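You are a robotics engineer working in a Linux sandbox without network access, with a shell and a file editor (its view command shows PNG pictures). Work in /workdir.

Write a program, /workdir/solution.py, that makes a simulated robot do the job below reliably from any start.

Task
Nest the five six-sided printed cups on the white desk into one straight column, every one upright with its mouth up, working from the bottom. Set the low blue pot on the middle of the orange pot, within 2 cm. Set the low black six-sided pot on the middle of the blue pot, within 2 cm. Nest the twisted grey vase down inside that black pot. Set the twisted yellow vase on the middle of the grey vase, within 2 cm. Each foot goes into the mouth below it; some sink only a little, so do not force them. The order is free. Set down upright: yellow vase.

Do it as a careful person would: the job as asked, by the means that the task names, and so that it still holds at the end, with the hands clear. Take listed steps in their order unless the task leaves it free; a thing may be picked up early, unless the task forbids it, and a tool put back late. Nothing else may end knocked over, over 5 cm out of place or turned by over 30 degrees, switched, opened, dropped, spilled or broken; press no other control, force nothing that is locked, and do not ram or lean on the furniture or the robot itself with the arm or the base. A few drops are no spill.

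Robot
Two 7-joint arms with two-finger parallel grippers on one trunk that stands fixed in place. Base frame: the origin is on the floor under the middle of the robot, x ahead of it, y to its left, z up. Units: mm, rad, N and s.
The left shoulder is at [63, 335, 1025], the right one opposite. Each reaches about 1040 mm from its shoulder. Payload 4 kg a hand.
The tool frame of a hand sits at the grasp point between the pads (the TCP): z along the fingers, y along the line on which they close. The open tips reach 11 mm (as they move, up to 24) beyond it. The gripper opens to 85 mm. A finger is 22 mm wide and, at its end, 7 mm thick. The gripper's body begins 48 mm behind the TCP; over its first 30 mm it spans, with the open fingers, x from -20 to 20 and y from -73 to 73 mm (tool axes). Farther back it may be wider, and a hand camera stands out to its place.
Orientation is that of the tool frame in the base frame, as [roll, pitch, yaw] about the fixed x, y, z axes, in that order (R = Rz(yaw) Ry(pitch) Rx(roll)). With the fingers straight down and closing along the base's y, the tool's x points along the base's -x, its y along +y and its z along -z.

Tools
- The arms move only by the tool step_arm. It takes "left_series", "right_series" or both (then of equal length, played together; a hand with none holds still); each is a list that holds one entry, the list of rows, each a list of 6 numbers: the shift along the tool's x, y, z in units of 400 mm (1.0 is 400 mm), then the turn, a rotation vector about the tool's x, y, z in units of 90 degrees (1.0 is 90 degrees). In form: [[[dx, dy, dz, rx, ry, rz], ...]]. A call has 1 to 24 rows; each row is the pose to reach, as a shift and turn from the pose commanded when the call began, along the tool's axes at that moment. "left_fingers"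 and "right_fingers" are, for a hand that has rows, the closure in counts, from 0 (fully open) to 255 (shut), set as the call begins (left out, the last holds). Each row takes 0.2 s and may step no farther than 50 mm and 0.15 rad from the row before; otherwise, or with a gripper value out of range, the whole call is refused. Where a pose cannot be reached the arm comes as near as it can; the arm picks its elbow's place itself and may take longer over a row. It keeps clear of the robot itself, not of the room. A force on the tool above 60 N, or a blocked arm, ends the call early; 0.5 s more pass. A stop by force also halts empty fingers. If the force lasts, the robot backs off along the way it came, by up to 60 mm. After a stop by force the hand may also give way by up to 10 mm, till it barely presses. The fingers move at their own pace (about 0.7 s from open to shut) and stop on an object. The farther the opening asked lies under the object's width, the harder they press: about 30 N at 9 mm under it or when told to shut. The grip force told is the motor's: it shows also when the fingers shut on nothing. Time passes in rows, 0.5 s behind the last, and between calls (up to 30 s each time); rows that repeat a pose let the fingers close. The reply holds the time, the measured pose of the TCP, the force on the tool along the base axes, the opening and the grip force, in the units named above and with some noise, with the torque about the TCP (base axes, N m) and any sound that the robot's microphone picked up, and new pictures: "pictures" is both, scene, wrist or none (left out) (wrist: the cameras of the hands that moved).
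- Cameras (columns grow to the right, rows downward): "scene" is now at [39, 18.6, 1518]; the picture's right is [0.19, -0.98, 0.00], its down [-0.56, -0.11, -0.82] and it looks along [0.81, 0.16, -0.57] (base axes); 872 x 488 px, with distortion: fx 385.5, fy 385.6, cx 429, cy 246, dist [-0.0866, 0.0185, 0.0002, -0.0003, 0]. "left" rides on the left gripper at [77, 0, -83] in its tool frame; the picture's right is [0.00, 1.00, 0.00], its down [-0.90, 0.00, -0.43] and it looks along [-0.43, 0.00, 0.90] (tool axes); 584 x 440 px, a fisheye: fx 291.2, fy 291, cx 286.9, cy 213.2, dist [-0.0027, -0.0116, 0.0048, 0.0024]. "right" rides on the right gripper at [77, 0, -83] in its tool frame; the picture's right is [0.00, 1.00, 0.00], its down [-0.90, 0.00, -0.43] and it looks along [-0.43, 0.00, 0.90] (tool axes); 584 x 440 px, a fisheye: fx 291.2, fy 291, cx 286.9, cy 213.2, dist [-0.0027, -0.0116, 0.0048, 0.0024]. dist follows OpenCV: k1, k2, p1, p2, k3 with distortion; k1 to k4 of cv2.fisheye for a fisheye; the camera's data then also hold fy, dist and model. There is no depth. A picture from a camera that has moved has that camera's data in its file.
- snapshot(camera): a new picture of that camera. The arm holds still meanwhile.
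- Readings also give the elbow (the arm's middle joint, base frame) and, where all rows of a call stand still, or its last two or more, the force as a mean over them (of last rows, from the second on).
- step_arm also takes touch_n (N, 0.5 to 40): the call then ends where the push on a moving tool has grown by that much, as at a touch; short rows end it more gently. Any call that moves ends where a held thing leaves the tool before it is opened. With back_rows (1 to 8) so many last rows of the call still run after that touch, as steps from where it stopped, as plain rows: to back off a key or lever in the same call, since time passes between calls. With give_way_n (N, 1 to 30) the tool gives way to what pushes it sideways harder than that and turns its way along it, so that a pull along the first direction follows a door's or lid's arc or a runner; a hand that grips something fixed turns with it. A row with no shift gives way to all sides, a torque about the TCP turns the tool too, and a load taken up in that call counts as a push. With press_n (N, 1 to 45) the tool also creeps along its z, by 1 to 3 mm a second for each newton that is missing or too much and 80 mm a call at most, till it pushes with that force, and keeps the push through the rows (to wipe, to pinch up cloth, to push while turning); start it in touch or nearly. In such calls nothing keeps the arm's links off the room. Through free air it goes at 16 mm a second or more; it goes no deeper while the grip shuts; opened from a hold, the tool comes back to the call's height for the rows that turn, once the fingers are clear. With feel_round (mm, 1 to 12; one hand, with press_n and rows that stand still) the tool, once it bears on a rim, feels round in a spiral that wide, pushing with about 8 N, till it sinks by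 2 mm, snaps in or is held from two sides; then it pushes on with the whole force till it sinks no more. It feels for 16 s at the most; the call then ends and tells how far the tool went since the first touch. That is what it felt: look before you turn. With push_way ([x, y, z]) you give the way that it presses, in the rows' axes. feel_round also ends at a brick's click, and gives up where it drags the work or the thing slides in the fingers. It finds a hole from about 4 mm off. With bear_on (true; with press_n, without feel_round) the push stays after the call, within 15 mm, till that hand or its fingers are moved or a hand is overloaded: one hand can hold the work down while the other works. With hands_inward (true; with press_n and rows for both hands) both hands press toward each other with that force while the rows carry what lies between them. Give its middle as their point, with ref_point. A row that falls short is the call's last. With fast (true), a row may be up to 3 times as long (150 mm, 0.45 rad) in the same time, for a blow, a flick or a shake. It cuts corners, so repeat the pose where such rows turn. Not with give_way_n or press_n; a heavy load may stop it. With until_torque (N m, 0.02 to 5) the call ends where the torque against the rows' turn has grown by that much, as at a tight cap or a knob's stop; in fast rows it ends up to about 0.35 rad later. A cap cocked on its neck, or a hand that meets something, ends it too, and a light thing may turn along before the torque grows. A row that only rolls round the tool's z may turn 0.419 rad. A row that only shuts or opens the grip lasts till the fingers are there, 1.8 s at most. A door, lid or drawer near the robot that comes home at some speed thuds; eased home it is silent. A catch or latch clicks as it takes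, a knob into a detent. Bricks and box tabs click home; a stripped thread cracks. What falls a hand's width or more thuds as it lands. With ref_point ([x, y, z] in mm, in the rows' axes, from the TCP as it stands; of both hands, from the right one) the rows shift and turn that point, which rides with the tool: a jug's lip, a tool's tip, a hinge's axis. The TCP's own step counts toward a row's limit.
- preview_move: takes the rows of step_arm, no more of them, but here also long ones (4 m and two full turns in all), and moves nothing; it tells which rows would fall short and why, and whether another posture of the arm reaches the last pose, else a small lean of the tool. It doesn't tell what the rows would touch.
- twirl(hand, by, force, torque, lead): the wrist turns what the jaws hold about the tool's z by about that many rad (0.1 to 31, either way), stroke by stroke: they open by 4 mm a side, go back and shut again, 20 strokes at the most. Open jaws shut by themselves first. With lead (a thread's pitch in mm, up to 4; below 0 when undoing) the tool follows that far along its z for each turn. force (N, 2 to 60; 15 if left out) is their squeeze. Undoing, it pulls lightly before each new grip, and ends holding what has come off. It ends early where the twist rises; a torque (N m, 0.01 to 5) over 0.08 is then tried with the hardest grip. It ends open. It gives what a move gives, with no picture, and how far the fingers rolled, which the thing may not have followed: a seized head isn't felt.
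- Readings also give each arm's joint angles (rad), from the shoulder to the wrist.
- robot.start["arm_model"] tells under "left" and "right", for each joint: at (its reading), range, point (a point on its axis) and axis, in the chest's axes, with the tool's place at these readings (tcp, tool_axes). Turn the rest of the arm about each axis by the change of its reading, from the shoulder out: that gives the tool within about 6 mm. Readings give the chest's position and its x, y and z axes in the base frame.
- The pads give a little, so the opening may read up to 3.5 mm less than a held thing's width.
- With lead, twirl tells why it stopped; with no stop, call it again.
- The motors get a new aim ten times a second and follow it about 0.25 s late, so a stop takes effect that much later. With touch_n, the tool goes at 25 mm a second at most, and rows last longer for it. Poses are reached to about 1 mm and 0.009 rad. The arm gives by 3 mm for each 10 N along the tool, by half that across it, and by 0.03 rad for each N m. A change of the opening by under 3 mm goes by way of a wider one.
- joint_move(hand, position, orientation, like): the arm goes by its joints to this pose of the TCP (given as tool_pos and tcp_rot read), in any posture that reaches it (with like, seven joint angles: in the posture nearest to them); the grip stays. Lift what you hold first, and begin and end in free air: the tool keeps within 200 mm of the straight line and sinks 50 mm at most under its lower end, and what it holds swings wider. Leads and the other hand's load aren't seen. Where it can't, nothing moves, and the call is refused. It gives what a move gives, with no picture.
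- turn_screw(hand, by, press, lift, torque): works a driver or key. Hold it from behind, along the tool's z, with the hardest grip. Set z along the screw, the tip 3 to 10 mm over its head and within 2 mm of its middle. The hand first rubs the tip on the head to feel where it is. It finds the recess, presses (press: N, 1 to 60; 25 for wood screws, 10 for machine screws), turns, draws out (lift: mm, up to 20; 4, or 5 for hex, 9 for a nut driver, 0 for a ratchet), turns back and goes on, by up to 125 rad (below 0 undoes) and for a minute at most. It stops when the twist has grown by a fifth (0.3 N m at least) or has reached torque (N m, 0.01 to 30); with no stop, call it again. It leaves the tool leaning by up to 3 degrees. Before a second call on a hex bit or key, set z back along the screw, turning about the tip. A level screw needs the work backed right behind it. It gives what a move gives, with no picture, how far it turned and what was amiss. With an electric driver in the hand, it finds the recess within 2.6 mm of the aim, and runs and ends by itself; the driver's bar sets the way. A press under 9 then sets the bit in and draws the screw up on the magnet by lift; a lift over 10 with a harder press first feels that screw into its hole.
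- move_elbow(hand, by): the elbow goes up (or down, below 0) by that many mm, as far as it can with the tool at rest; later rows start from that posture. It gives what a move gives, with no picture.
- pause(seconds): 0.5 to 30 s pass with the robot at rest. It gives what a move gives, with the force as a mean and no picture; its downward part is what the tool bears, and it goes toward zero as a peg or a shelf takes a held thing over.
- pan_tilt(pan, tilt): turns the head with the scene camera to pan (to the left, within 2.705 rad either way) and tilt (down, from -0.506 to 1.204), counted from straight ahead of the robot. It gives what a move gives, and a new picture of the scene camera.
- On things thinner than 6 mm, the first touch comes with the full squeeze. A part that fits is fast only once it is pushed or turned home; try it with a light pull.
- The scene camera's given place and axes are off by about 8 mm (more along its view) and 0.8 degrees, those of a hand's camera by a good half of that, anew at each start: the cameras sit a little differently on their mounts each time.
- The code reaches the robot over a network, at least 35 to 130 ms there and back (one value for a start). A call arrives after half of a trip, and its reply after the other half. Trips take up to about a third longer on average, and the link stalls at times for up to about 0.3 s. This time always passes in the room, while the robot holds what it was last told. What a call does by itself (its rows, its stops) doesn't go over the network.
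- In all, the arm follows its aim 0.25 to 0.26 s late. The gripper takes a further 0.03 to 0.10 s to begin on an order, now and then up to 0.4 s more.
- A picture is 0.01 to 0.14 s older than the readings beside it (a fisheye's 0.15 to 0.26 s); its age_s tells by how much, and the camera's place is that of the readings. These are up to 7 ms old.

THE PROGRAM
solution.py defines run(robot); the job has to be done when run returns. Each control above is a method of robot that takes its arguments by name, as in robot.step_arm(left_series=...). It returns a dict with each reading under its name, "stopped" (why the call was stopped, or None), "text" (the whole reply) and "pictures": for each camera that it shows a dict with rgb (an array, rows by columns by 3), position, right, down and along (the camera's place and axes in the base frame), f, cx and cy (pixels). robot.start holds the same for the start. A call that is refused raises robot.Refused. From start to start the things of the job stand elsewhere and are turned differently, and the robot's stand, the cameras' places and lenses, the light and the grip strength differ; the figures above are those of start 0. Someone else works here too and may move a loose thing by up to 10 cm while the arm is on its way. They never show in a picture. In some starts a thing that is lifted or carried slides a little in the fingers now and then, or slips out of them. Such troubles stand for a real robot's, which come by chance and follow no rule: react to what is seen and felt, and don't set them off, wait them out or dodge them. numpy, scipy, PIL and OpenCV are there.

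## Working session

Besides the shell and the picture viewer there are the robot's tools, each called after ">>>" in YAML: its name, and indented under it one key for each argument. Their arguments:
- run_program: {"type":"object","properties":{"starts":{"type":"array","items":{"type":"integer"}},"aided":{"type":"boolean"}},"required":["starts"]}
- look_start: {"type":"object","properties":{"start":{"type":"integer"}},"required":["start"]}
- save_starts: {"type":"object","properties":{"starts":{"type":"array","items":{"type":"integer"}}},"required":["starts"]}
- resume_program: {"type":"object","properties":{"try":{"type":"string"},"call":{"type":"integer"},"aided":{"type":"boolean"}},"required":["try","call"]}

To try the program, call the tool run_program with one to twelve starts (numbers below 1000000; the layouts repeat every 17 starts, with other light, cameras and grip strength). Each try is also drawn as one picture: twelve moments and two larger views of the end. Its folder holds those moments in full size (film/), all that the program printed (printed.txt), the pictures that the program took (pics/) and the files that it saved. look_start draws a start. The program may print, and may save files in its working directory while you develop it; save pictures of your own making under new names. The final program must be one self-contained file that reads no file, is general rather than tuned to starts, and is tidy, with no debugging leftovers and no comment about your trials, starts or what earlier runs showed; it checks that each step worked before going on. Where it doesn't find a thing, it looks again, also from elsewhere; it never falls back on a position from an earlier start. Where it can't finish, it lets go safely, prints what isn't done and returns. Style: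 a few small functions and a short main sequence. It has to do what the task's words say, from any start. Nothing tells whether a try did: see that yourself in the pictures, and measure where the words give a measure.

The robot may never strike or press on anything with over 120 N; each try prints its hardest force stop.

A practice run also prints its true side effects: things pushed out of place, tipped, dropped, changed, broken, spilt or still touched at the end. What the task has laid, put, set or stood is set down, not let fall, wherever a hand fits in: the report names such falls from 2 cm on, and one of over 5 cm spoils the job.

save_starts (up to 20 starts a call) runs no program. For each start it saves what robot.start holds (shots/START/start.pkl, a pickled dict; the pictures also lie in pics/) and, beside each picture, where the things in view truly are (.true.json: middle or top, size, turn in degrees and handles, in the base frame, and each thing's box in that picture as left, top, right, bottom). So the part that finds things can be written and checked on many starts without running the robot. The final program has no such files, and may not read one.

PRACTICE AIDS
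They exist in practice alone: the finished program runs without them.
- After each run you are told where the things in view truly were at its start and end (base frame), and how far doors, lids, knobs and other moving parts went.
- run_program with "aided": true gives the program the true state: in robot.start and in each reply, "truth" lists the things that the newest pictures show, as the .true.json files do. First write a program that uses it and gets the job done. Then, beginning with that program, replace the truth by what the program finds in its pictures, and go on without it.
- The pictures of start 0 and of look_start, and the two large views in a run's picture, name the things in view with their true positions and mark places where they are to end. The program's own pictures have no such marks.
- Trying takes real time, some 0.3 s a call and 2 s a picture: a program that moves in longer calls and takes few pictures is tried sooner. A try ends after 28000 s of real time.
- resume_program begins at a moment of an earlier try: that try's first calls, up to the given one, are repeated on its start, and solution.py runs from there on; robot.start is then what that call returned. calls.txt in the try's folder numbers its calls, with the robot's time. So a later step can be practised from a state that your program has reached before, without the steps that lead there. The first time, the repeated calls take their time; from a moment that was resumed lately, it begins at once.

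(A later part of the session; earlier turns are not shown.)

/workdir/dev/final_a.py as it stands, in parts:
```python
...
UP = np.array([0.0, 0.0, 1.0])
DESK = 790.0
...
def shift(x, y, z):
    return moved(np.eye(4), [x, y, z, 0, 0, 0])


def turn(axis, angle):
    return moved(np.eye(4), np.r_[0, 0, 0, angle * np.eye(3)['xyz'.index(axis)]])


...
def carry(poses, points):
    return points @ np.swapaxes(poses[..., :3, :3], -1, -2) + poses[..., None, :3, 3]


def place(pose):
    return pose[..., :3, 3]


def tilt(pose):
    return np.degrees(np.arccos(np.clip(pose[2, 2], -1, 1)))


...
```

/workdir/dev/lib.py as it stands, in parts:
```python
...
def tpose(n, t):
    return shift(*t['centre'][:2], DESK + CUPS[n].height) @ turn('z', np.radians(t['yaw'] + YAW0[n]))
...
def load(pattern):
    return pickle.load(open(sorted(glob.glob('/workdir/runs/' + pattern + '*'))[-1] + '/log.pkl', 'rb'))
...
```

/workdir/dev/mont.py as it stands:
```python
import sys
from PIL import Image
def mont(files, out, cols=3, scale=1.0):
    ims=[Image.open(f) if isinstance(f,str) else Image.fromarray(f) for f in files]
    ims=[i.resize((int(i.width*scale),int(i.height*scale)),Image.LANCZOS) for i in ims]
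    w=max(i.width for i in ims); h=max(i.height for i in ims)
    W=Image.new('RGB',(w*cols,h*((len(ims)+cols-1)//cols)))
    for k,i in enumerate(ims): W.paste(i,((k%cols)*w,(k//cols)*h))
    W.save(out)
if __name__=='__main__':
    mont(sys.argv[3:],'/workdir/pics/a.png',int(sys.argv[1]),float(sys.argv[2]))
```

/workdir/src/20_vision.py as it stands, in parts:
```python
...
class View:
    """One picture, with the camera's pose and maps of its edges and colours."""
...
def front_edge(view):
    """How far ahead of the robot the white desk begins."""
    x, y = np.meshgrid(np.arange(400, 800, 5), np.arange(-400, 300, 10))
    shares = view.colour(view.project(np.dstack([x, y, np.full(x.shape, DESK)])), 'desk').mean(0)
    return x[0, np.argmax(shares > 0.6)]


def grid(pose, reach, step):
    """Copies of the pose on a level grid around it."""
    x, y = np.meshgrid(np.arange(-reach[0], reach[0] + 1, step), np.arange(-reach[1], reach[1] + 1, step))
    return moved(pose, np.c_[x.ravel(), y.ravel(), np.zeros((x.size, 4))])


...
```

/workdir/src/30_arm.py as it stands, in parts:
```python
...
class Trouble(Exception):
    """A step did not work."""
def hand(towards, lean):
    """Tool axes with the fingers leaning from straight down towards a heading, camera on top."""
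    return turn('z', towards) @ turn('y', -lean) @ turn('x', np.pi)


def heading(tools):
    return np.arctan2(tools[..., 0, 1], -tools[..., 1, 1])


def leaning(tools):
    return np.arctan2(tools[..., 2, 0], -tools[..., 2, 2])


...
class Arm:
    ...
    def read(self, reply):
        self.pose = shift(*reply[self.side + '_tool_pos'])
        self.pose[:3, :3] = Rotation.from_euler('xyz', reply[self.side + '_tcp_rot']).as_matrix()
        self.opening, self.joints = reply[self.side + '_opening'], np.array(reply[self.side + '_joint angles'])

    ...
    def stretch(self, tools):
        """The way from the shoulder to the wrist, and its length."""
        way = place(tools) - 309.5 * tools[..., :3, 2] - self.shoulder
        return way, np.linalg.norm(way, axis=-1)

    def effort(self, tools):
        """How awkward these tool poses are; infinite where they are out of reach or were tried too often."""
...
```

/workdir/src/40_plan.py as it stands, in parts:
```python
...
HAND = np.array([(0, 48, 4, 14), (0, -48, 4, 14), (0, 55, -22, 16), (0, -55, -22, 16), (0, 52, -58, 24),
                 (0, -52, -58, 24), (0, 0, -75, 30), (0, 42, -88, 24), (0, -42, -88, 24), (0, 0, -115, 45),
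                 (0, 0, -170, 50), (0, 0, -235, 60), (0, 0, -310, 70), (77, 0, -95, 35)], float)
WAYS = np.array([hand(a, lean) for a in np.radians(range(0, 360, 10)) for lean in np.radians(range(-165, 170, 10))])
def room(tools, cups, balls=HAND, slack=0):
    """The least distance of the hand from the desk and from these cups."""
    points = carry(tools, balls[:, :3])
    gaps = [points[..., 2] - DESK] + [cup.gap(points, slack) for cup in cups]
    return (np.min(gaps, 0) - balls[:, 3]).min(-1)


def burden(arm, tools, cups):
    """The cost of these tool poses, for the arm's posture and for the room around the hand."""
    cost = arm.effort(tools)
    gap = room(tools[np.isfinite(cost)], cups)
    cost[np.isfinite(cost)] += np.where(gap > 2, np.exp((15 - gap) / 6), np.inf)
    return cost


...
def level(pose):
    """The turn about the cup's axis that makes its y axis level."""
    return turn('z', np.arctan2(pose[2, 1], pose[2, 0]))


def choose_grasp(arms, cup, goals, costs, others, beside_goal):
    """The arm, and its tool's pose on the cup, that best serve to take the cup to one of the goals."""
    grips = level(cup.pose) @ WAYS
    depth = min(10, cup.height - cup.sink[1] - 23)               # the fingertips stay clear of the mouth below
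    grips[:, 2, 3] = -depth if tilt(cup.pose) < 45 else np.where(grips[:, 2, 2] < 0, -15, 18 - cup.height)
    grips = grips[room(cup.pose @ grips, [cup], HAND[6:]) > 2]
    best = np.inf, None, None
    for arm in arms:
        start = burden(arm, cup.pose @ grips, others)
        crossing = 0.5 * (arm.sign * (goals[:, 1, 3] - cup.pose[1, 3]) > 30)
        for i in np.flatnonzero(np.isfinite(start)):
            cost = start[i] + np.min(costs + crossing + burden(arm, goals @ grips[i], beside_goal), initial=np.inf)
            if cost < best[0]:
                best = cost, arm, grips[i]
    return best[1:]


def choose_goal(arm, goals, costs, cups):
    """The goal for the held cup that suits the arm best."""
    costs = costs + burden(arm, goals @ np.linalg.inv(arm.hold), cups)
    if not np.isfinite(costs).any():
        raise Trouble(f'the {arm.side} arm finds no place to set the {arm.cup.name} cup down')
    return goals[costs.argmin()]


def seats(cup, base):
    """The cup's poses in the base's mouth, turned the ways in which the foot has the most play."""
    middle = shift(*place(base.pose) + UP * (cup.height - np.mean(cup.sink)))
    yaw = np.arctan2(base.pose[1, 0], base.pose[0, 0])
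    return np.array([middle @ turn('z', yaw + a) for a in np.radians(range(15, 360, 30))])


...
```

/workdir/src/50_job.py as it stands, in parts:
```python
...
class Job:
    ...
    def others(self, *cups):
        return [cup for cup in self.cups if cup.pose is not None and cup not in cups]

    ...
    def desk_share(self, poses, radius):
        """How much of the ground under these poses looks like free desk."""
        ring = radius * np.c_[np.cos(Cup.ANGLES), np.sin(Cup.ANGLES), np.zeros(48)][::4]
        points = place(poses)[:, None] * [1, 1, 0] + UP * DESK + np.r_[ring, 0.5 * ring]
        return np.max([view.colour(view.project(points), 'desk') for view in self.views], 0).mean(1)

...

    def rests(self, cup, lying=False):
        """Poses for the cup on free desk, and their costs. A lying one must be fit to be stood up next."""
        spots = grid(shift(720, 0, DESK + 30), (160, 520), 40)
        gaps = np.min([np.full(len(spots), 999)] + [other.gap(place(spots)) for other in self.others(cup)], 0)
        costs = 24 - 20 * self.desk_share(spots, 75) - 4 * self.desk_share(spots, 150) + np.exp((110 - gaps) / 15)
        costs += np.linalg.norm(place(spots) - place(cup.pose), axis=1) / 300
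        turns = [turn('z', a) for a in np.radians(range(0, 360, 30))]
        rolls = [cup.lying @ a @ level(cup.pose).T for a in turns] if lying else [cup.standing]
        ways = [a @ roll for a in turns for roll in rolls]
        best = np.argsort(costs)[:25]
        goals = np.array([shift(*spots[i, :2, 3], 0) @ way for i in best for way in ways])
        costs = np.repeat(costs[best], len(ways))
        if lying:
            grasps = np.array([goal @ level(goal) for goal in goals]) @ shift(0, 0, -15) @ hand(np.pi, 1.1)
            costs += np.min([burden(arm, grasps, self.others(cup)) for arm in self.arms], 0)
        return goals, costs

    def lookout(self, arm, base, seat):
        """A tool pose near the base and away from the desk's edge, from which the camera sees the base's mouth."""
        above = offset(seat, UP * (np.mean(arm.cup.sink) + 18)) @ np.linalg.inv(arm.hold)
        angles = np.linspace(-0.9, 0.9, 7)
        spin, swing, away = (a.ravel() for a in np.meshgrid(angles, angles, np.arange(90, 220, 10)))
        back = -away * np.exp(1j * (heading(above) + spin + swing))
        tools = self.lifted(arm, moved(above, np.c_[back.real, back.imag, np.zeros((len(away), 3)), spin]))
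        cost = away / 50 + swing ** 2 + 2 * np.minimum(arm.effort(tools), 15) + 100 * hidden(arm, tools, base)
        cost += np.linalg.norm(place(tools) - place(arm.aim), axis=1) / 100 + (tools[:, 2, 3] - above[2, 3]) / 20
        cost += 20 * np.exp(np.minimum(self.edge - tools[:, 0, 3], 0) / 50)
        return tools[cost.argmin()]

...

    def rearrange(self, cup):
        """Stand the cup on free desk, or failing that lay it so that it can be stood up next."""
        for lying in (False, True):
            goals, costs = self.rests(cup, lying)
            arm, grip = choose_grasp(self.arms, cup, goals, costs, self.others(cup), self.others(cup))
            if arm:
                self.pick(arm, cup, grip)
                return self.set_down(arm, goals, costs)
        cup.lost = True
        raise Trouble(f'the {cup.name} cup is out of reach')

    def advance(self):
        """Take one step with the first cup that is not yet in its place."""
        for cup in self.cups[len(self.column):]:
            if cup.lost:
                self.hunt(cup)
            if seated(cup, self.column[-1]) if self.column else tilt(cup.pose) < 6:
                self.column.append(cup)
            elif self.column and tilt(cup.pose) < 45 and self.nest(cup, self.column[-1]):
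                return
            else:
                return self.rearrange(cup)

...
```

>>> run_program:
  starts: [311,315,316,1040,1048,1033,1108,1063,1119]
  aided: true

```text
start 311: the program ran to its end; ended at 206 s after 109 calls; force stops 0; side effects: none; picture: runs/031_start311/film.png
truly, at the start (base frame, mm): printed pot middle [670.0, 228.0, 817.0], turned 42.0 degrees; printed pot middle [648.0, 5.0, 817.0], turned 154.0 degrees; printed pot middle [652.0, -413.0, 817.0], turned -147.0 degrees; printed vase middle [674.0, 398.0, 829.0], turned 103.0 degrees; printed vase middle [834.0, -4.0, 843.0], turned 50.0 degrees
truly, at the end (base frame, mm): printed pot middle [649.0, 5.0, 862.0], turned 26.0 degrees; printed pot middle [649.0, 5.0, 817.0], turned 160.0 degrees; printed pot middle [650.0, 4.0, 906.0], turned -109.0 degrees; printed vase middle [650.0, 4.0, 921.0], turned 58.0 degrees; printed vase middle [650.0, 4.0, 999.0], turned 51.0 degrees
the yellow cup has moved

start 315: the program ran to its end; ended at 277 s after 140 calls; force stops 0; side effects: none; picture: runs/031_start315/film.png
truly, at the start (base frame, mm): printed pot middle [695.0, 5.0, 817.0], turned 120.0 degrees; printed pot middle [847.0, -125.0, 817.0], turned -18.0 degrees; printed pot middle [742.0, -549.0, 817.0], turned -160.0 degrees; printed vase middle [751.0, 123.0, 829.0], turned -16.0 degrees; printed vase middle [853.0, -4.0, 843.0], turned -144.0 degrees
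truly, at the end (base frame, mm): printed pot middle [847.0, -127.0, 862.0], turned 149.0 degrees; printed pot middle [847.0, -127.0, 817.0], turned -16.0 degrees; printed pot middle [847.0, -128.0, 906.0], turned -136.0 degrees; printed vase middle [847.0, -128.0, 921.0], turned -29.0 degrees; printed vase middle [848.0, -129.0, 999.0], turned -155.0 degrees
the blue cup has moved
the blue cup has moved
the left arm stopped: stopped in row 4 (left hand): the held thing left the tool; the commanded pose is now the measured one

start 316: the program ran to its end; ended at 232 s after 120 calls; force stops 0; side effects: none; picture: runs/031_start316/film.png
truly, at the start (base frame, mm): printed pot middle [697.0, 41.0, 817.0], turned 151.0 degrees; printed pot middle [712.0, -138.0, 817.0], turned 38.0 degrees; printed pot middle [754.0, -337.0, 817.0], turned 10.0 degrees; printed vase middle [807.0, 185.0, 829.0], turned 81.0 degrees; printed vase middle [879.0, -68.0, 843.0], turned 121.0 degrees
truly, at the end (base frame, mm): printed pot middle [713.0, -140.0, 862.0], turned 139.0 degrees; printed pot middle [712.0, -139.0, 817.0], turned 34.0 degrees; printed pot middle [713.0, -140.0, 906.0], turned 4.0 degrees; printed vase middle [713.0, -141.0, 921.0], turned 51.0 degrees; printed vase middle [715.0, -142.0, 999.0], turned 105.0 degrees
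the right arm stopped: stopped in row 4 (right hand): the held thing left the tool; the commanded pose is now the measured one

start 1040: the program ran to its end; ended at 200 s after 103 calls; force stops 0; side effects: none; picture: runs/031_start1040/film.png
truly, at the start (base frame, mm): printed pot middle [599.0, 346.0, 817.0], turned -62.0 degrees; printed pot middle [586.0, 5.0, 817.0], turned 20.0 degrees; printed pot middle [682.0, -278.0, 817.0], turned 144.0 degrees; printed vase middle [616.0, 213.0, 829.0], turned 32.0 degrees; printed vase middle [714.0, 59.0, 843.0], turned -102.0 degrees
truly, at the end (base frame, mm): printed pot middle [586.0, 3.0, 862.0], turned -85.0 degrees; printed pot middle [585.0, 3.0, 817.0], turned 20.0 degrees; printed pot middle [586.0, 3.0, 906.0], turned 170.0 degrees; printed vase middle [586.0, 3.0, 921.0], turned 5.0 degrees; printed vase middle [585.0, 3.0, 997.0], turned -105.0 degrees

start 1048: the program ran to its end; ended at 206 s after 109 calls; force stops 0; side effects: none; picture: runs/031_start1048/film.png
truly, at the start (base frame, mm): printed pot middle [643.0, 62.0, 817.0], turned -159.0 degrees; printed pot middle [759.0, -72.0, 817.0], turned -26.0 degrees; printed pot middle [642.0, -180.0, 817.0], turned -38.0 degrees; printed vase middle [671.0, 349.0, 829.0], turned -40.0 degrees; printed vase middle [688.0, 227.0, 843.0], turned -76.0 degrees
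truly, at the end (base frame, mm): printed pot middle [759.0, -72.0, 862.0], turned -161.0 degrees; printed pot middle [758.0, -72.0, 817.0], turned -26.0 degrees; printed pot middle [759.0, -72.0, 906.0], turned -26.0 degrees; printed vase middle [759.0, -72.0, 921.0], turned -69.0 degrees; printed vase middle [760.0, -72.0, 999.0], turned -106.0 degrees
the black cup has moved

start 1033: the program ran to its end; ended at 188 s after 101 calls; force stops 0; side effects: none; picture: runs/031_start1033/film.png
truly, at the start (base frame, mm): printed pot middle [661.0, 123.0, 817.0], turned 173.0 degrees; printed pot middle [592.0, -66.0, 817.0], turned 113.0 degrees; printed pot middle [660.0, -343.0, 817.0], turned -98.0 degrees; printed vase middle [680.0, 286.0, 829.0], turned -7.0 degrees; printed vase middle [789.0, 112.0, 843.0], turned 145.0 degrees
truly, at the end (base frame, mm): printed pot middle [594.0, -64.0, 862.0], turned 159.0 degrees; printed pot middle [594.0, -65.0, 817.0], turned 114.0 degrees; printed pot middle [595.0, -64.0, 906.0], turned -66.0 degrees; printed vase middle [596.0, -63.0, 921.0], turned -50.0 degrees; printed vase middle [596.0, -63.0, 996.0], turned 110.0 degrees

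start 1108: the program ran to its end; ended at 240 s after 128 calls; force stops 0; side effects: none; picture: runs/031_start1108/film.png
truly, at the start (base frame, mm): printed pot middle [599.0, 346.0, 817.0], turned -62.0 degrees; printed pot middle [586.0, 5.0, 817.0], turned 20.0 degrees; printed pot middle [682.0, -278.0, 817.0], turned 144.0 degrees; printed vase middle [616.0, 213.0, 829.0], turned 32.0 degrees; printed vase middle [714.0, 59.0, 843.0], turned -102.0 degrees
truly, at the end (base frame, mm): printed pot middle [585.0, 4.0, 862.0], turned -84.0 degrees; printed pot middle [585.0, 4.0, 817.0], turned 21.0 degrees; printed pot middle [586.0, 4.0, 906.0], turned -129.0 degrees; printed vase middle [586.0, 4.0, 921.0], turned 6.0 degrees; printed vase middle [585.0, 4.0, 992.0], turned -129.0 degrees
the black cup has moved
the right arm stopped: stopped in row 4 (right hand): the held thing left the tool; the commanded pose is now the measured one

start 1063: the program ran to its end; ended at 201 s after 107 calls; force stops 0; side effects: none; picture: runs/031_start1063/film.png
truly, at the start (base frame, mm): printed pot middle [695.0, 5.0, 817.0], turned 120.0 degrees; printed pot middle [847.0, -125.0, 817.0], turned -18.0 degrees; printed pot middle [742.0, -549.0, 817.0], turned -160.0 degrees; printed vase middle [751.0, 123.0, 829.0], turned -16.0 degrees; printed vase middle [853.0, -4.0, 843.0], turned -144.0 degrees
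truly, at the end (base frame, mm): printed pot middle [849.0, -124.0, 862.0], turned 148.0 degrees; printed pot middle [849.0, -124.0, 817.0], turned -17.0 degrees; printed pot middle [849.0, -123.0, 906.0], turned -107.0 degrees; printed vase middle [849.0, -124.0, 921.0], turned -30.0 degrees; printed vase middle [850.0, -124.0, 999.0], turned -126.0 degrees

start 1119: the program ran to its end; ended at 594 s after 321 calls; force stops 0; side effects: g printed vase tipped; picture: runs/031_start1119/film.png
truly, at the start (base frame, mm): printed pot middle [874.0, 134.0, 817.0], turned 30.0 degrees; printed pot middle [701.0, 104.0, 817.0], turned 166.0 degrees; printed pot middle [703.0, -398.0, 817.0], turned 125.0 degrees; printed vase middle [743.0, 269.0, 829.0], turned 139.0 degrees; printed vase middle [888.0, 1.0, 843.0], turned 19.0 degrees
truly, at the end (base frame, mm): printed pot middle [704.0, 106.0, 862.0], turned 33.0 degrees; printed pot middle [703.0, 106.0, 817.0], turned 168.0 degrees; printed pot middle [704.0, 107.0, 906.0], turned 138.0 degrees; printed vase middle [704.0, 107.0, 921.0], turned 125.0 degrees; printed vase middle [874.0, 90.0, 818.0], turned -17.0 degrees
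the black cup has moved
the black cup has moved
the right arm stopped: stopped in row 12 (right hand): the held thing left the tool; the commanded pose is now the measured one
the yellow cup is out of reach
the yellow cup is out of reach
the yellow cup is out of reach
the yellow cup is out of reach
the yellow cup is out of reach
the yellow cup is out of reach
the yellow cup is out of reach
the yellow cup is out of reach
the yellow cup is out of reach
the yellow cup is out of reach
the yellow cup is out of reach
the yellow cup is out of reach
the yellow cup is out of reach
the yellow cup is out of reach
the yellow cup is out of reach
the yellow cup is out of reach
the yellow cup is out of reach
the yellow cup is out of reach
the yellow cup is out of reach
not done: the yellow cup is not in the column
```

```bash
cd /workdir && python3 dev/slips.py 031; python3 dev/acc.py 031; python3 dev/ev.py 031_start1119 2>&1 | cut -c1-170 | sed -n 45,100p
```

```text
031_start110 47 black move row 4/4 from [ 660. -223.  837.] at [ 659. -224.  878.] foot 43 v [0. 0. 0.] tilt 1 -> [683.0, -235.0, 817.0] tilt 0 d [ 24. -11.]
031_start111 102 yellow move row 12/13 from [886.   0. 926.] at [ 770.  -43. 1077.] foot 191 v [0. 0. 0.] tilt 1 -> [874.0, 90.0, 818.0] tilt 86 d [104. 133.]
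031_start315 101 yellow move row 4/4 from [853.  -3. 885.] at [853.  -2. 926.] foot 40 v [0. 0. 0.] tilt 0 -> [859.0, -6.0, 843.0] tilt 0 d [ 6. -4.]
031_start316 38 black move row 4/4 from [ 754. -336.  836.] at [ 753. -336.  876.] foot 41 v [0. 0. 0.] tilt 0 -> [776.0, -337.0, 817.0] tilt 0 d [23. -1.]
0 22 11 fw/side/z rms [1.02 0.7  0.87] max [2.59 1.4  2.18] score 0.56 0.79 base only [1.08 0.92]
22 30 16 fw/side/z rms [0.98 0.9  0.5 ] max [2.66 1.78 1.24] score 0.68 0.84 base only [1.31 0.74]
30 38 6 fw/side/z rms [1.02 1.21 0.64] max [1.5  2.09 1.36] score 0.89 0.91 base only [1.17 1.09]
38 60 2 fw/side/z rms [0.86 0.55 0.32] max [0.89 0.77 0.44] score 0.95 0.95 base only [0.29 1.47]
98 181.1 check yellow s0.87 d[0.  0.3 0.1] tilt0.7 err [-0.6  0.5  0.2] tt0
101 184.3 see_held yellow s0.82 d[ 0.3 -0.7  0.5] tilt0.6 err [-0.5 -0.5  0.4] tt0
102 188.0 trouble the right arm stopped: stopped in row 12 (right hand): the held thing left the tool; the commanded pose is now the measured one
107 195.0 survey col 4 ora[704, 108, 845] blu[704, 108, 889] bla[704, 108, 935] gre[704, 108, 960] yel[801, -5, 896]
111 202.1 hunt yellow s0.77 d[ 96.4 143.1  -6.3] tilt84.2 err [0.  0.9 0.3] tt86
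112 209.1 trouble the yellow cup is out of reach
119 217.5 survey col 4 ora[704, 108, 845] blu[704, 108, 889] bla[704, 108, 935] gre[704, 108, 960] yel[897, 138, 824]t84
123 223.2 hunt yellow s0.65 d[ 0.7  0.1 -6.3] tilt84.1 err [0.1 1.3 0.3] tt86
124 230.6 trouble the yellow cup is out of reach
127 231.8 survey col 4 ora[704, 108, 845] blu[704, 108, 889] bla[704, 108, 935] gre[704, 108, 960] yel[898, 138, 824]t84
131 238.5 hunt yellow s0.69 d[-0.8  0.7 -6.3] tilt84.4 err [-0.   1.7  0.5] tt86
132 245.4 trouble the yellow cup is out of reach
135 246.5 survey col 4 ora[704, 108, 845] blu[704, 108, 889] bla[704, 108, 935] gre[704, 108, 960] yel[897, 139, 824]t84
139 253.1 hunt yellow s0.70 d[-1.1  0.6 -6.3] tilt84.4 err [-0.6  2.   0.5] tt86
140 259.9 trouble the yellow cup is out of reach
147 268.4 survey col 4 ora[704, 108, 845] blu[704, 108, 889] bla[704, 108, 935] gre[704, 108, 960] yel[896, 140, 824]t84
151 274.2 hunt yellow s0.65 d[ 2.1 -1.4 -6.3] tilt84.2 err [0.3 1.2 0.3] tt86
153 286.0 trouble the yellow cup is out of reach
160 294.1 survey col 4 ora[704, 108, 845] blu[704, 108, 889] bla[704, 108, 935] gre[704, 108, 960] yel[898, 138, 824]t84
164 299.5 hunt yellow s0.63 d[-1.8  0.4 -6.3] tilt84.9 err [-1.   1.3  1. ] tt86
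165 307.3 trouble the yellow cup is out of reach
172 314.9 survey col 4 ora[704, 108, 845] blu[704, 108, 889] bla[704, 108, 935] gre[704, 108, 960] yel[896, 139, 824]t85
176 321.2 hunt yellow s0.69 d[ -0.3   0.1 -10.6] tilt86.1 err [-0.6  1.  -2.2] tt86
177 328.6 trouble the yellow cup is out of reach
184 337.1 survey col 4 ora[704, 108, 845] blu[704, 108, 889] bla[704, 108, 935] gre[704, 108, 960] yel[896, 139, 819]t86
188 342.9 hunt yellow s0.70 d[-0.3  0.9 -6.3] tilt84.3 err [-0.8  1.9  0.4] tt86
190 353.7 trouble the yellow cup is out of reach
197 362.0 survey col 4 ora[704, 108, 845] blu[704, 108, 889] bla[704, 108, 935] gre[704, 108, 960] yel[895, 140, 824]t84
201 367.4 hunt yellow s0.70 d[-0.1 -0.3 -6.3] tilt84.2 err [-1.1  1.8  0.3] tt86
202 374.2 trouble the yellow cup is out of reach
209 382.4 survey col 4 ora[704, 108, 845] blu[704, 108, 889] bla[704, 108, 935] gre[704, 108, 960] yel[895, 139, 824]t84
213 388.3 hunt yellow s0.71 d[ 0.2 -0.  -6.3] tilt84.2 err [-0.7  1.6  0.3] tt86
215 399.8 trouble the yellow cup is out of reach
222 407.9 survey col 4 ora[704, 108, 845] blu[704, 108, 889] bla[704, 108, 935] gre[704, 108, 960] yel[896, 139, 824]t84
226 413.3 hunt yellow s0.65 d[-0.1 -0.  -6.3] tilt84.2 err [-1.5  2.   0.3] tt86
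227 420.5 trouble the yellow cup is out of reach
234 428.4 survey col 4 ora[704, 108, 845] blu[704, 108, 889] bla[704, 108, 935] gre[704, 108, 960] yel[895, 139, 824]t84
238 434.1 hunt yellow s0.74 d[ 0.9 -0.3 -8.5] tilt85.3 err [-0.4  1.4 -0.9] tt86
239 441.6 trouble the yellow cup is out of reach
246 449.8 survey col 4 ora[704, 108, 845] blu[704, 108, 889] bla[704, 108, 935] gre[704, 108, 960] yel[896, 139, 822]t85
250 455.7 hunt yellow s0.71 d[ 0.3  0.3 -6.3] tilt84.3 err [0.2 1.6 0.4] tt86
252 468.9 trouble the yellow cup is out of reach
259 476.4 survey col 4 ora[704, 108, 845] blu[704, 108, 889] bla[704, 108, 935] gre[704, 108, 960] yel[897, 139, 824]t84
263 481.8 hunt yellow s0.58 d[-0.1  0.7 -6.3] tilt82.7 err [ 0.7  2.2 -1.1] tt86
264 489.3 trouble the yellow cup is out of reach
271 496.8 survey col 4 ora[704, 108, 845] blu[704, 108, 889] bla[704, 108, 935] gre[704, 108, 960] yel[897, 140, 824]t83
275 502.4 hunt yellow s0.65 d[-1.2 -0.7 -6.3] tilt84.9 err [-0.9  1.5  1. ] tt86
276 509.9 trouble the yellow cup is out of reach
283 518.5 survey col 4 ora[704, 108, 845] blu[704, 108, 889] bla[704, 108, 935] gre[704, 108, 960] yel[895, 139, 824]t85
287 524.4 hunt yellow s0.63 d[ 2.4 -1.  -6.3] tilt84.0 err [0.4 1.1 0.1] tt86
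289 537.3 trouble the yellow cup is out of reach
296 545.3 survey col 4 ora[704, 108, 845] blu[704, 108, 889] bla[704, 108, 935] gre[704, 108, 960] yel[898, 138, 824]t84
300 551.1 hunt yellow s0.66 d[-0.2  0.6 -6.3] tilt84.2 err [0.1 1.7 0.3] tt86
301 558.6 trouble the yellow cup is out of reach
304 559.8 survey col 4 ora[704, 108, 845] blu[704, 108, 889] bla[704, 108, 935] gre[704, 108, 960] yel[898, 139, 824]t84
308 566.5 hunt yellow s0.66 d[ 0.1 -0.6 -6.3] tilt84.0 err [0.3 1.1 0.1] tt86
```

View /workdir/runs/031_start1119/film.png

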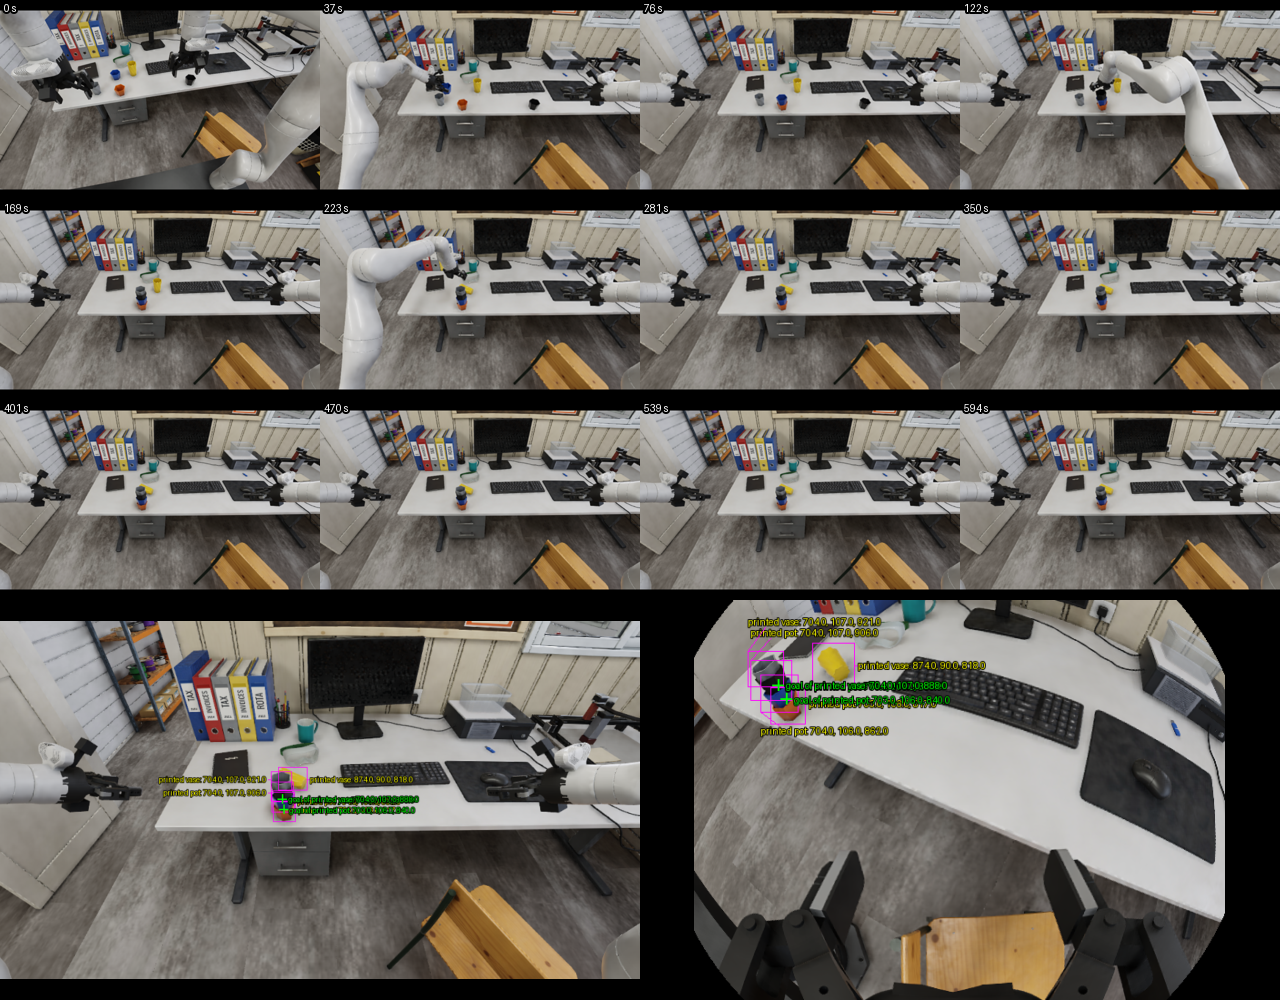

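```bash
cd /workdir && cat > dev/g1.py <<'EOF'
exec(open('/workdir/dev/lib.py').read())
L = load('031_start1119')
class R: start = L['start']
job = Job(R)
ev = [e for e in L['ev'] if e[2] == 'survey'][-1]
for c in job.cups: c.pose = ev[4][c.name]
cup = job.cups[4]
cup.pose = [e for e in L['ev'] if e[2] == 'spot' and e[3] == 'hunt'][0][6]
print(cup.pose, np.degrees(np.arctan2(cup.pose[1, 2], cup.pose[0, 2])))
grips = level(cup.pose) @ WAYS
grips[:, 2, 3] = np.where(grips[:, 2, 2] < 0, -15, 18 - cup.height)
own = room(cup.pose @ grips, [cup], HAND[6:])
T = cup.pose @ grips
for arm in job.arms:
    e = arm.effort(T); r = room(T, job.others(cup))
    for i in np.flatnonzero(np.isfinite(e)):
        print(arm.side, place(T[i]).round(), f'head {np.degrees(heading(T[i])):.0f} lean {np.degrees(leaning(T[i])):.0f} roll {T[i][2,1]:.2f} st {arm.stretch(T[i])[1]:.0f} eff {e[i]:.1f} room {r[i]:.0f} own {own[i]:.0f}')
EOF
python3 dev/g1.py | head -60
```

```text
[[  0.37  -0.82   0.43 896.89]
 [ -0.07   0.44   0.9  138.4 ]
 [ -0.93  -0.36   0.1  823.67]
 [  0.     0.     0.     1.  ]] 64.29612613497396
right [859.  60. 815.] head 62 lean 31 roll 0.34 st 712 eff 8.8 room -9 own 9
right [859.  60. 815.] head 62 lean 41 roll 0.34 st 684 eff 3.7 room -8 own 9
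right [859.  60. 815.] head 62 lean 51 roll 0.34 st 666 eff 3.2 room -8 own 11
right [859.  60. 815.] head 62 lean 61 roll 0.34 st 658 eff 3.3 room -7 own 15
right [859.  60. 815.] head 62 lean 71 roll 0.34 st 663 eff 3.8 room -7 own 13
right [859.  60. 815.] head 63 lean 41 roll 0.17 st 713 eff 7.6 room -0 own 9
right [859.  60. 815.] head 63 lean 51 roll 0.17 st 692 eff 2.7 room 0 own 11
right [859.  60. 815.] head 63 lean 61 roll 0.17 st 680 eff 2.1 room 1 own 15
right [859.  60. 815.] head 63 lean 71 roll 0.17 st 678 eff 2.5 room 1 own 17
right [859.  60. 815.] head 64 lean 51 roll 0.00 st 720 eff 10.9 room 8 own 11
right [859.  60. 815.] head 64 lean 61 roll 0.00 st 703 eff 4.2 room 9 own 15
right [859.  60. 815.] head 64 lean 71 roll 0.00 st 696 eff 3.3 room 9 own 18
right [859.  60. 815.] head 65 lean 71 roll -0.17 st 714 eff 8.9 room 1 own 17
```

```bash
cd /workdir && nproc && cat > dev/g2.py <<'EOF'
"""Planning only: can a cup that has toppled somewhere along its carry be stood up again?"""
exec(open('/workdir/dev/lib.py').read())
LAY = pickle.load(open('/workdir/dev/layouts.pkl', 'rb')); SV = pickle.load(open('/workdir/dev/surveys.pkl', 'rb'))
class R: start = {**pickle.load(open('/workdir/shots/0/start.pkl', 'rb'))}
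VIEWS = {}
class J(Job):
    def pick(self, arm, cup, grip):
        arm.tried.append(cup.pose @ grip)
        arm.cup, arm.hold = cup, np.linalg.inv(grip); self.notes.append(f'{arm.side[0]} L{np.degrees(leaning(cup.pose @ grip)):.0f} h{np.degrees(heading(cup.pose @ grip)):.0f}')
    def set_down(self, arm, goals, costs):
        cup = arm.cup; cup.pose = choose_goal(arm, goals, costs, self.others(cup)); T = cup.pose @ np.linalg.inv(arm.hold)
        mid = carry(cup.pose, UP[None] * -cup.height / 2)[0]
        self.notes.append(f'> D{mid[0] - self.edge:.0f} y{mid[1]:.0f} t{tilt(cup.pose):.0f} L{np.degrees(leaning(T)):.0f} h{np.degrees(heading(T)):.0f} sh{self.desk_share(shift(*mid)[None], 50)[0]:.1f};'); arm.cup = None
        self.worst = min(self.worst, self.desk_share(shift(*mid)[None], 50)[0])
def case(seed):
    rng = np.random.default_rng(seed); i = seed % 17; k = 1 + seed // 17 % 4
    if i not in VIEWS: VIEWS[i] = [View(*v) for v in SV[i]]
    job = J(R); job.views = VIEWS[i]; job.edge = front_edge(job.views[0]); job.notes = []; job.worst = 1
    for c in job.cups: c.pose = tpose(c.name, LAY[i][c.name])
    for a, b in zip(job.cups, job.cups[1:k]): b.pose = seats(b, a)[0]
    job.column = job.cups[:k]; cup = job.cups[k]; home = place(cup.pose)[:2].copy()
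    while True:
        to = place(job.cups[0].pose)[:2] + [40, 0] - home
        xy = home + to * rng.uniform(0, 1) * rng.uniform(0.5, 1) * max(0, 1 - 100 / np.linalg.norm(to))
        a = rng.uniform(0, 6.3); xy = xy + rng.uniform(30, 150) * np.array([np.cos(a), np.sin(a)]); h = rng.uniform(-np.pi, np.pi)
        cup.pose = shift(*xy, 0) @ turn('z', h) @ cup.lying @ turn('z', rng.uniform(0, 6))
        pts = carry(cup.pose, np.r_[cup.outline, (cup.outline[:48] + cup.outline[144:]) / 2])
        if xy[0] > job.edge + 25 and min(o.gap(pts).min() for o in job.others(cup)) > 0 and (np.linalg.norm(xy - home) < 60 or job.desk_share(shift(*xy, 0)[None], 35)[0] > 0.85): break
    gap = min(o.gap(pts).min() for o in job.others(cup))
    label = f'{seed} lay{i} {cup.name} {xy.round()} h{np.degrees(h):.0f} gap{gap:.0f}'
    t0 = time.time(); ok = False
    for n in range(5):
        if tilt(cup.pose) < 45 and choose_grasp(job.arms, cup, seats(cup, job.column[-1]), 0, job.others(cup), job.others(cup, *job.column))[0]: ok = True; break
        try: job.rearrange(cup)
        except Trouble as t: job.notes.append(str(t)); break
    return ok, n, job.worst, xy[0], h, gap, f'{label} {time.time() - t0:.0f}s ' + ' '.join(job.notes)
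if __name__ == '__main__':
    from multiprocessing import Pool
    import os
    with Pool(os.cpu_count()) as p: out = p.map(case, range(int(sys.argv[1])), 1)
    pickle.dump(out, open('/tmp/g2.pkl', 'wb'))
    print('ok', sum(o[0] for o in out), 'of', len(out), 'steps', np.bincount([o[1] for o in out if o[0]]), 'poor spots', sum(o[2] < 0.85 for o in out))
    for o in [o for o in out if not o[0]][:int(sys.argv[2]) if len(sys.argv) > 2 else 40]: print(o[-1][:170])
EOF
export OMP_NUM_THREADS=1 OPENBLAS_NUM_THREADS=1; time python3 dev/g2.py 204
```

```text
2
ok 177 of 204 steps [  0 117  60] poor spots 1
1 lay1 blue [921.  75.] h-68 gap91 0s the blue cup is out of reach
7 lay7 blue [723. -44.] h-72 gap27 0s the blue cup is out of reach
10 lay10 blue [735. -49.] h5 gap21 0s the blue cup is out of reach
16 lay16 blue [744.   8.] h22 gap0 0s the blue cup is out of reach
40 lay6 grey [882. 231.] h-104 gap57 0s the grey cup is out of reach
42 lay8 grey [794.  72.] h-47 gap19 0s the grey cup is out of reach
43 lay9 grey [911.  85.] h31 gap28 0s the grey cup is out of reach
52 lay1 yellow [831. -99.] h18 gap24 0s the yellow cup is out of reach
61 lay10 yellow [ 812. -177.] h-24 gap15 0s the yellow cup is out of reach
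65 lay14 yellow [845.  43.] h159 gap63 0s the yellow cup is out of reach
69 lay1 blue [948. -22.] h103 gap32 0s the blue cup is out of reach
78 lay10 blue [753. -52.] h153 gap24 0s the blue cup is out of reach
79 lay11 blue [713.  13.] h-149 gap25 0s the blue cup is out of reach
81 lay13 blue [746.  46.] h-20 gap10 0s the blue cup is out of reach
100 lay15 black [ 628. -176.] h171 gap10 0s the black cup is out of reach
118 lay16 grey [793. 121.] h11 gap6 0s the grey cup is out of reach
120 lay1 yellow [ 970. -105.] h-168 gap147 0s the yellow cup is out of reach
129 lay10 yellow [ 911. -112.] h-110 gap113 0s the yellow cup is out of reach
135 lay16 yellow [937. -31.] h-100 gap78 0s the yellow cup is out of reach
136 lay0 blue [712.  68.] h121 gap10 0s the blue cup is out of reach
138 lay2 blue [881.  27.] h-51 gap1 0s the blue cup is out of reach
139 lay3 blue [630. 297.] h162 gap20 0s the blue cup is out of reach
149 lay13 blue [626.  -1.] h127 gap0 0s the blue cup is out of reach
170 lay0 grey [885. -27.] h-113 gap13 0s the grey cup is out of reach
176 lay6 grey [959. 118.] h116 gap44 0s the grey cup is out of reach
181 lay11 grey [635. 177.] h139 gap13 0s the grey cup is out of reach
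188 lay1 yellow [ 813. -163.] h-93 gap8 0s the yellow cup is out of reach
real	0m13.539s
user	0m24.158s
sys	0m1.908s
```

```bash
cd /workdir && cp -r src /tmp/src_b && python3 - <<'EOF'
from dev.sub import sub
s = open('src/50_job.py').read()
old = s[s.index('    def rests(self, cup, lying=False):'):s.index('    def lookout(')]
sub('src/50_job.py', (old, '''    def rests(self, cup):
        """Poses for the cup on free desk, and their costs: upright, or else lying so that it can be stood up next."""
        spots = grid(shift(self.edge + 195, 0, 0), (120, 520), 40)
        middles = place(spots) + UP * (DESK + 30)
        gaps = np.min([np.full(len(spots), 999)] + [other.gap(middles) for other in self.others(cup)], 0)
        costs = 24 - 20 * self.desk_share(spots, 75) - 4 * self.desk_share(spots, 150) + np.exp((110 - gaps) / 15)
        costs += np.linalg.norm(middles - place(cup.pose), axis=1) / 300
        free = (costs < costs.min() + 12) & (self.desk_share(spots, 50) >= min(0.85, self.desk_share(spots, 50).max()))
        spots, costs = (spots[free, None] @ TURNS).reshape(-1, 4, 4), costs[free].repeat(len(TURNS))
        grasps = spots @ cup.lying @ level(cup.lying) @ shift(0, 0, -15) @ hand(np.pi, 1.25)
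        later = costs + 15 + np.min([burden(arm, grasps, self.others(cup)) for arm in self.arms], 0)
        best = np.argsort(later)[:250]
        lying = spots[best, None] @ cup.lying @ TURNS @ level(cup.pose).T
        return np.r_[spots @ cup.standing, lying.reshape(-1, 4, 4)], np.r_[costs, later[best].repeat(len(TURNS))]

'''))
s = open('src/50_job.py').read()
old = s[s.index('    def rearrange(self, cup):'):s.index('    def advance(')]
sub('src/50_job.py', (old, '''    def rearrange(self, cup):
        """Set the cup down where it is easier to take, or else make room by moving a loose cup next to it."""
        near = [other for other in self.others(cup, *self.column) if not other.lost and other.gap(place(cup.pose)[None]) < 150]
        for mover in [cup] + near:
            goals, costs = self.rests(mover)
            arm, grip = choose_grasp(self.arms, mover, goals, costs, self.others(mover), self.others(mover))
            if arm:
                self.pick(arm, mover, grip)
                return self.set_down(arm, goals, costs)
        cup.lost = True
        raise Trouble(f'the {cup.name} cup is out of reach')

'''))
s = open('src/40_plan.py').read()
old = s[s.index('def choose_grasp('):s.index('def choose_goal(')]
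sub('src/40_plan.py', (old, '''def grips_on(cup):
    """Tool poses in the cup's frame, and their costs. A lying cup may be taken at either end, and a little askew."""
    lying = tilt(cup.pose) > 45
    skews = np.array([0, -0.25, 0.25, -0.5, 0.5] if lying and tilt(cup.pose) < 135 else [0])
    grips = np.concatenate([level(cup.pose) @ turn('x', skew) @ WAYS for skew in skews])
    depth = min(10, cup.height - cup.sink[1] - 23)               # the fingertips stay clear of the mouth below
    grips[:, 2, 3] = np.where(grips[:, 2, 2] < 0, -15, 18 - cup.height) if lying else -depth
    skews = np.abs(skews).repeat(len(WAYS))
    half_width = (cup.mouth - cup.slope * grips[:, 2, 3]) / np.cos(skews) + 15 * np.tan(skews)
    fits = (half_width < 43) & (room(cup.pose @ grips, [cup], HAND[6:]) > 2)
    return grips[fits], 60 * skews[fits]


def choose_grasp(arms, cup, goals, costs, others, beside_goal):
    """The arm, and its tool's pose on the cup, that best serve to take the cup to one of the goals."""
    grips, grip_costs = grips_on(cup)
    best = np.inf, None, None
    for arm in arms:
        start = grip_costs + burden(arm, cup.pose @ grips, others)
        crossing = 0.5 * (arm.sign * (goals[:, 1, 3] - cup.pose[1, 3]) > 30)
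        for i in np.argsort(start):
            if start[i] + np.min(costs) >= best[0]:
                break
            cost = start[i] + np.min(costs + crossing + burden(arm, goals @ grips[i], beside_goal))
            if cost < best[0]:
                best = cost, arm, grips[i]
    return best[1:]


'''), ('''WAYS = ''', '''TURNS = np.array([turn('z', a) for a in np.radians(range(0, 360, 30))])
WAYS = '''), ('''    return np.array([middle @ turn('z', yaw + a) for a in np.radians(range(15, 360, 30))])''', '''    return middle @ turn('z', yaw + np.radians(15)) @ TURNS'''))
EOF
export OMP_NUM_THREADS=1 OPENBLAS_NUM_THREADS=1; time python3 dev/g2.py 204
```

```text
ok 195 of 204 steps [  0 126  67   2] poor spots 0
10 lay10 blue [735. -49.] h5 gap21 0s r L55 h25 > D235 y40 t0 L55 h20 sh1.0; l L55 h-20 > D275 y80 t0 L55 h-20 sh1.0; the blue cup is out of reach
16 lay16 blue [744.   8.] h22 gap0 0s r L45 h27 > D75 y160 t0 L45 h40 sh1.0; r L35 h40 > D75 y160 t0 L35 h10 sh1.0; l L35 h-20 > D75 y400 t0 L35 h10 sh1.0; the blue cup i
52 lay1 yellow [831. -99.] h18 gap24 0s the yellow cup is out of reach
61 lay10 yellow [ 812. -177.] h-24 gap15 0s the yellow cup is out of reach
69 lay1 blue [948. -22.] h103 gap32 0s r L45 h12 > D155 y120 t0 L45 h40 sh1.0; the blue cup is out of reach
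100 lay15 black [ 628. -176.] h171 gap10 0s the black cup is out of reach
135 lay16 yellow [937. -31.] h-100 gap78 0s the yellow cup is out of reach
170 lay0 grey [885. -27.] h-113 gap13 0s r L45 h26 > D115 y160 t0 L45 h30 sh1.0; the grey cup is out of reach
188 lay1 yellow [ 813. -163.] h-93 gap8 0s the yellow cup is out of reach
real	0m9.349s
user	0m15.941s
sys	0m1.622s
```

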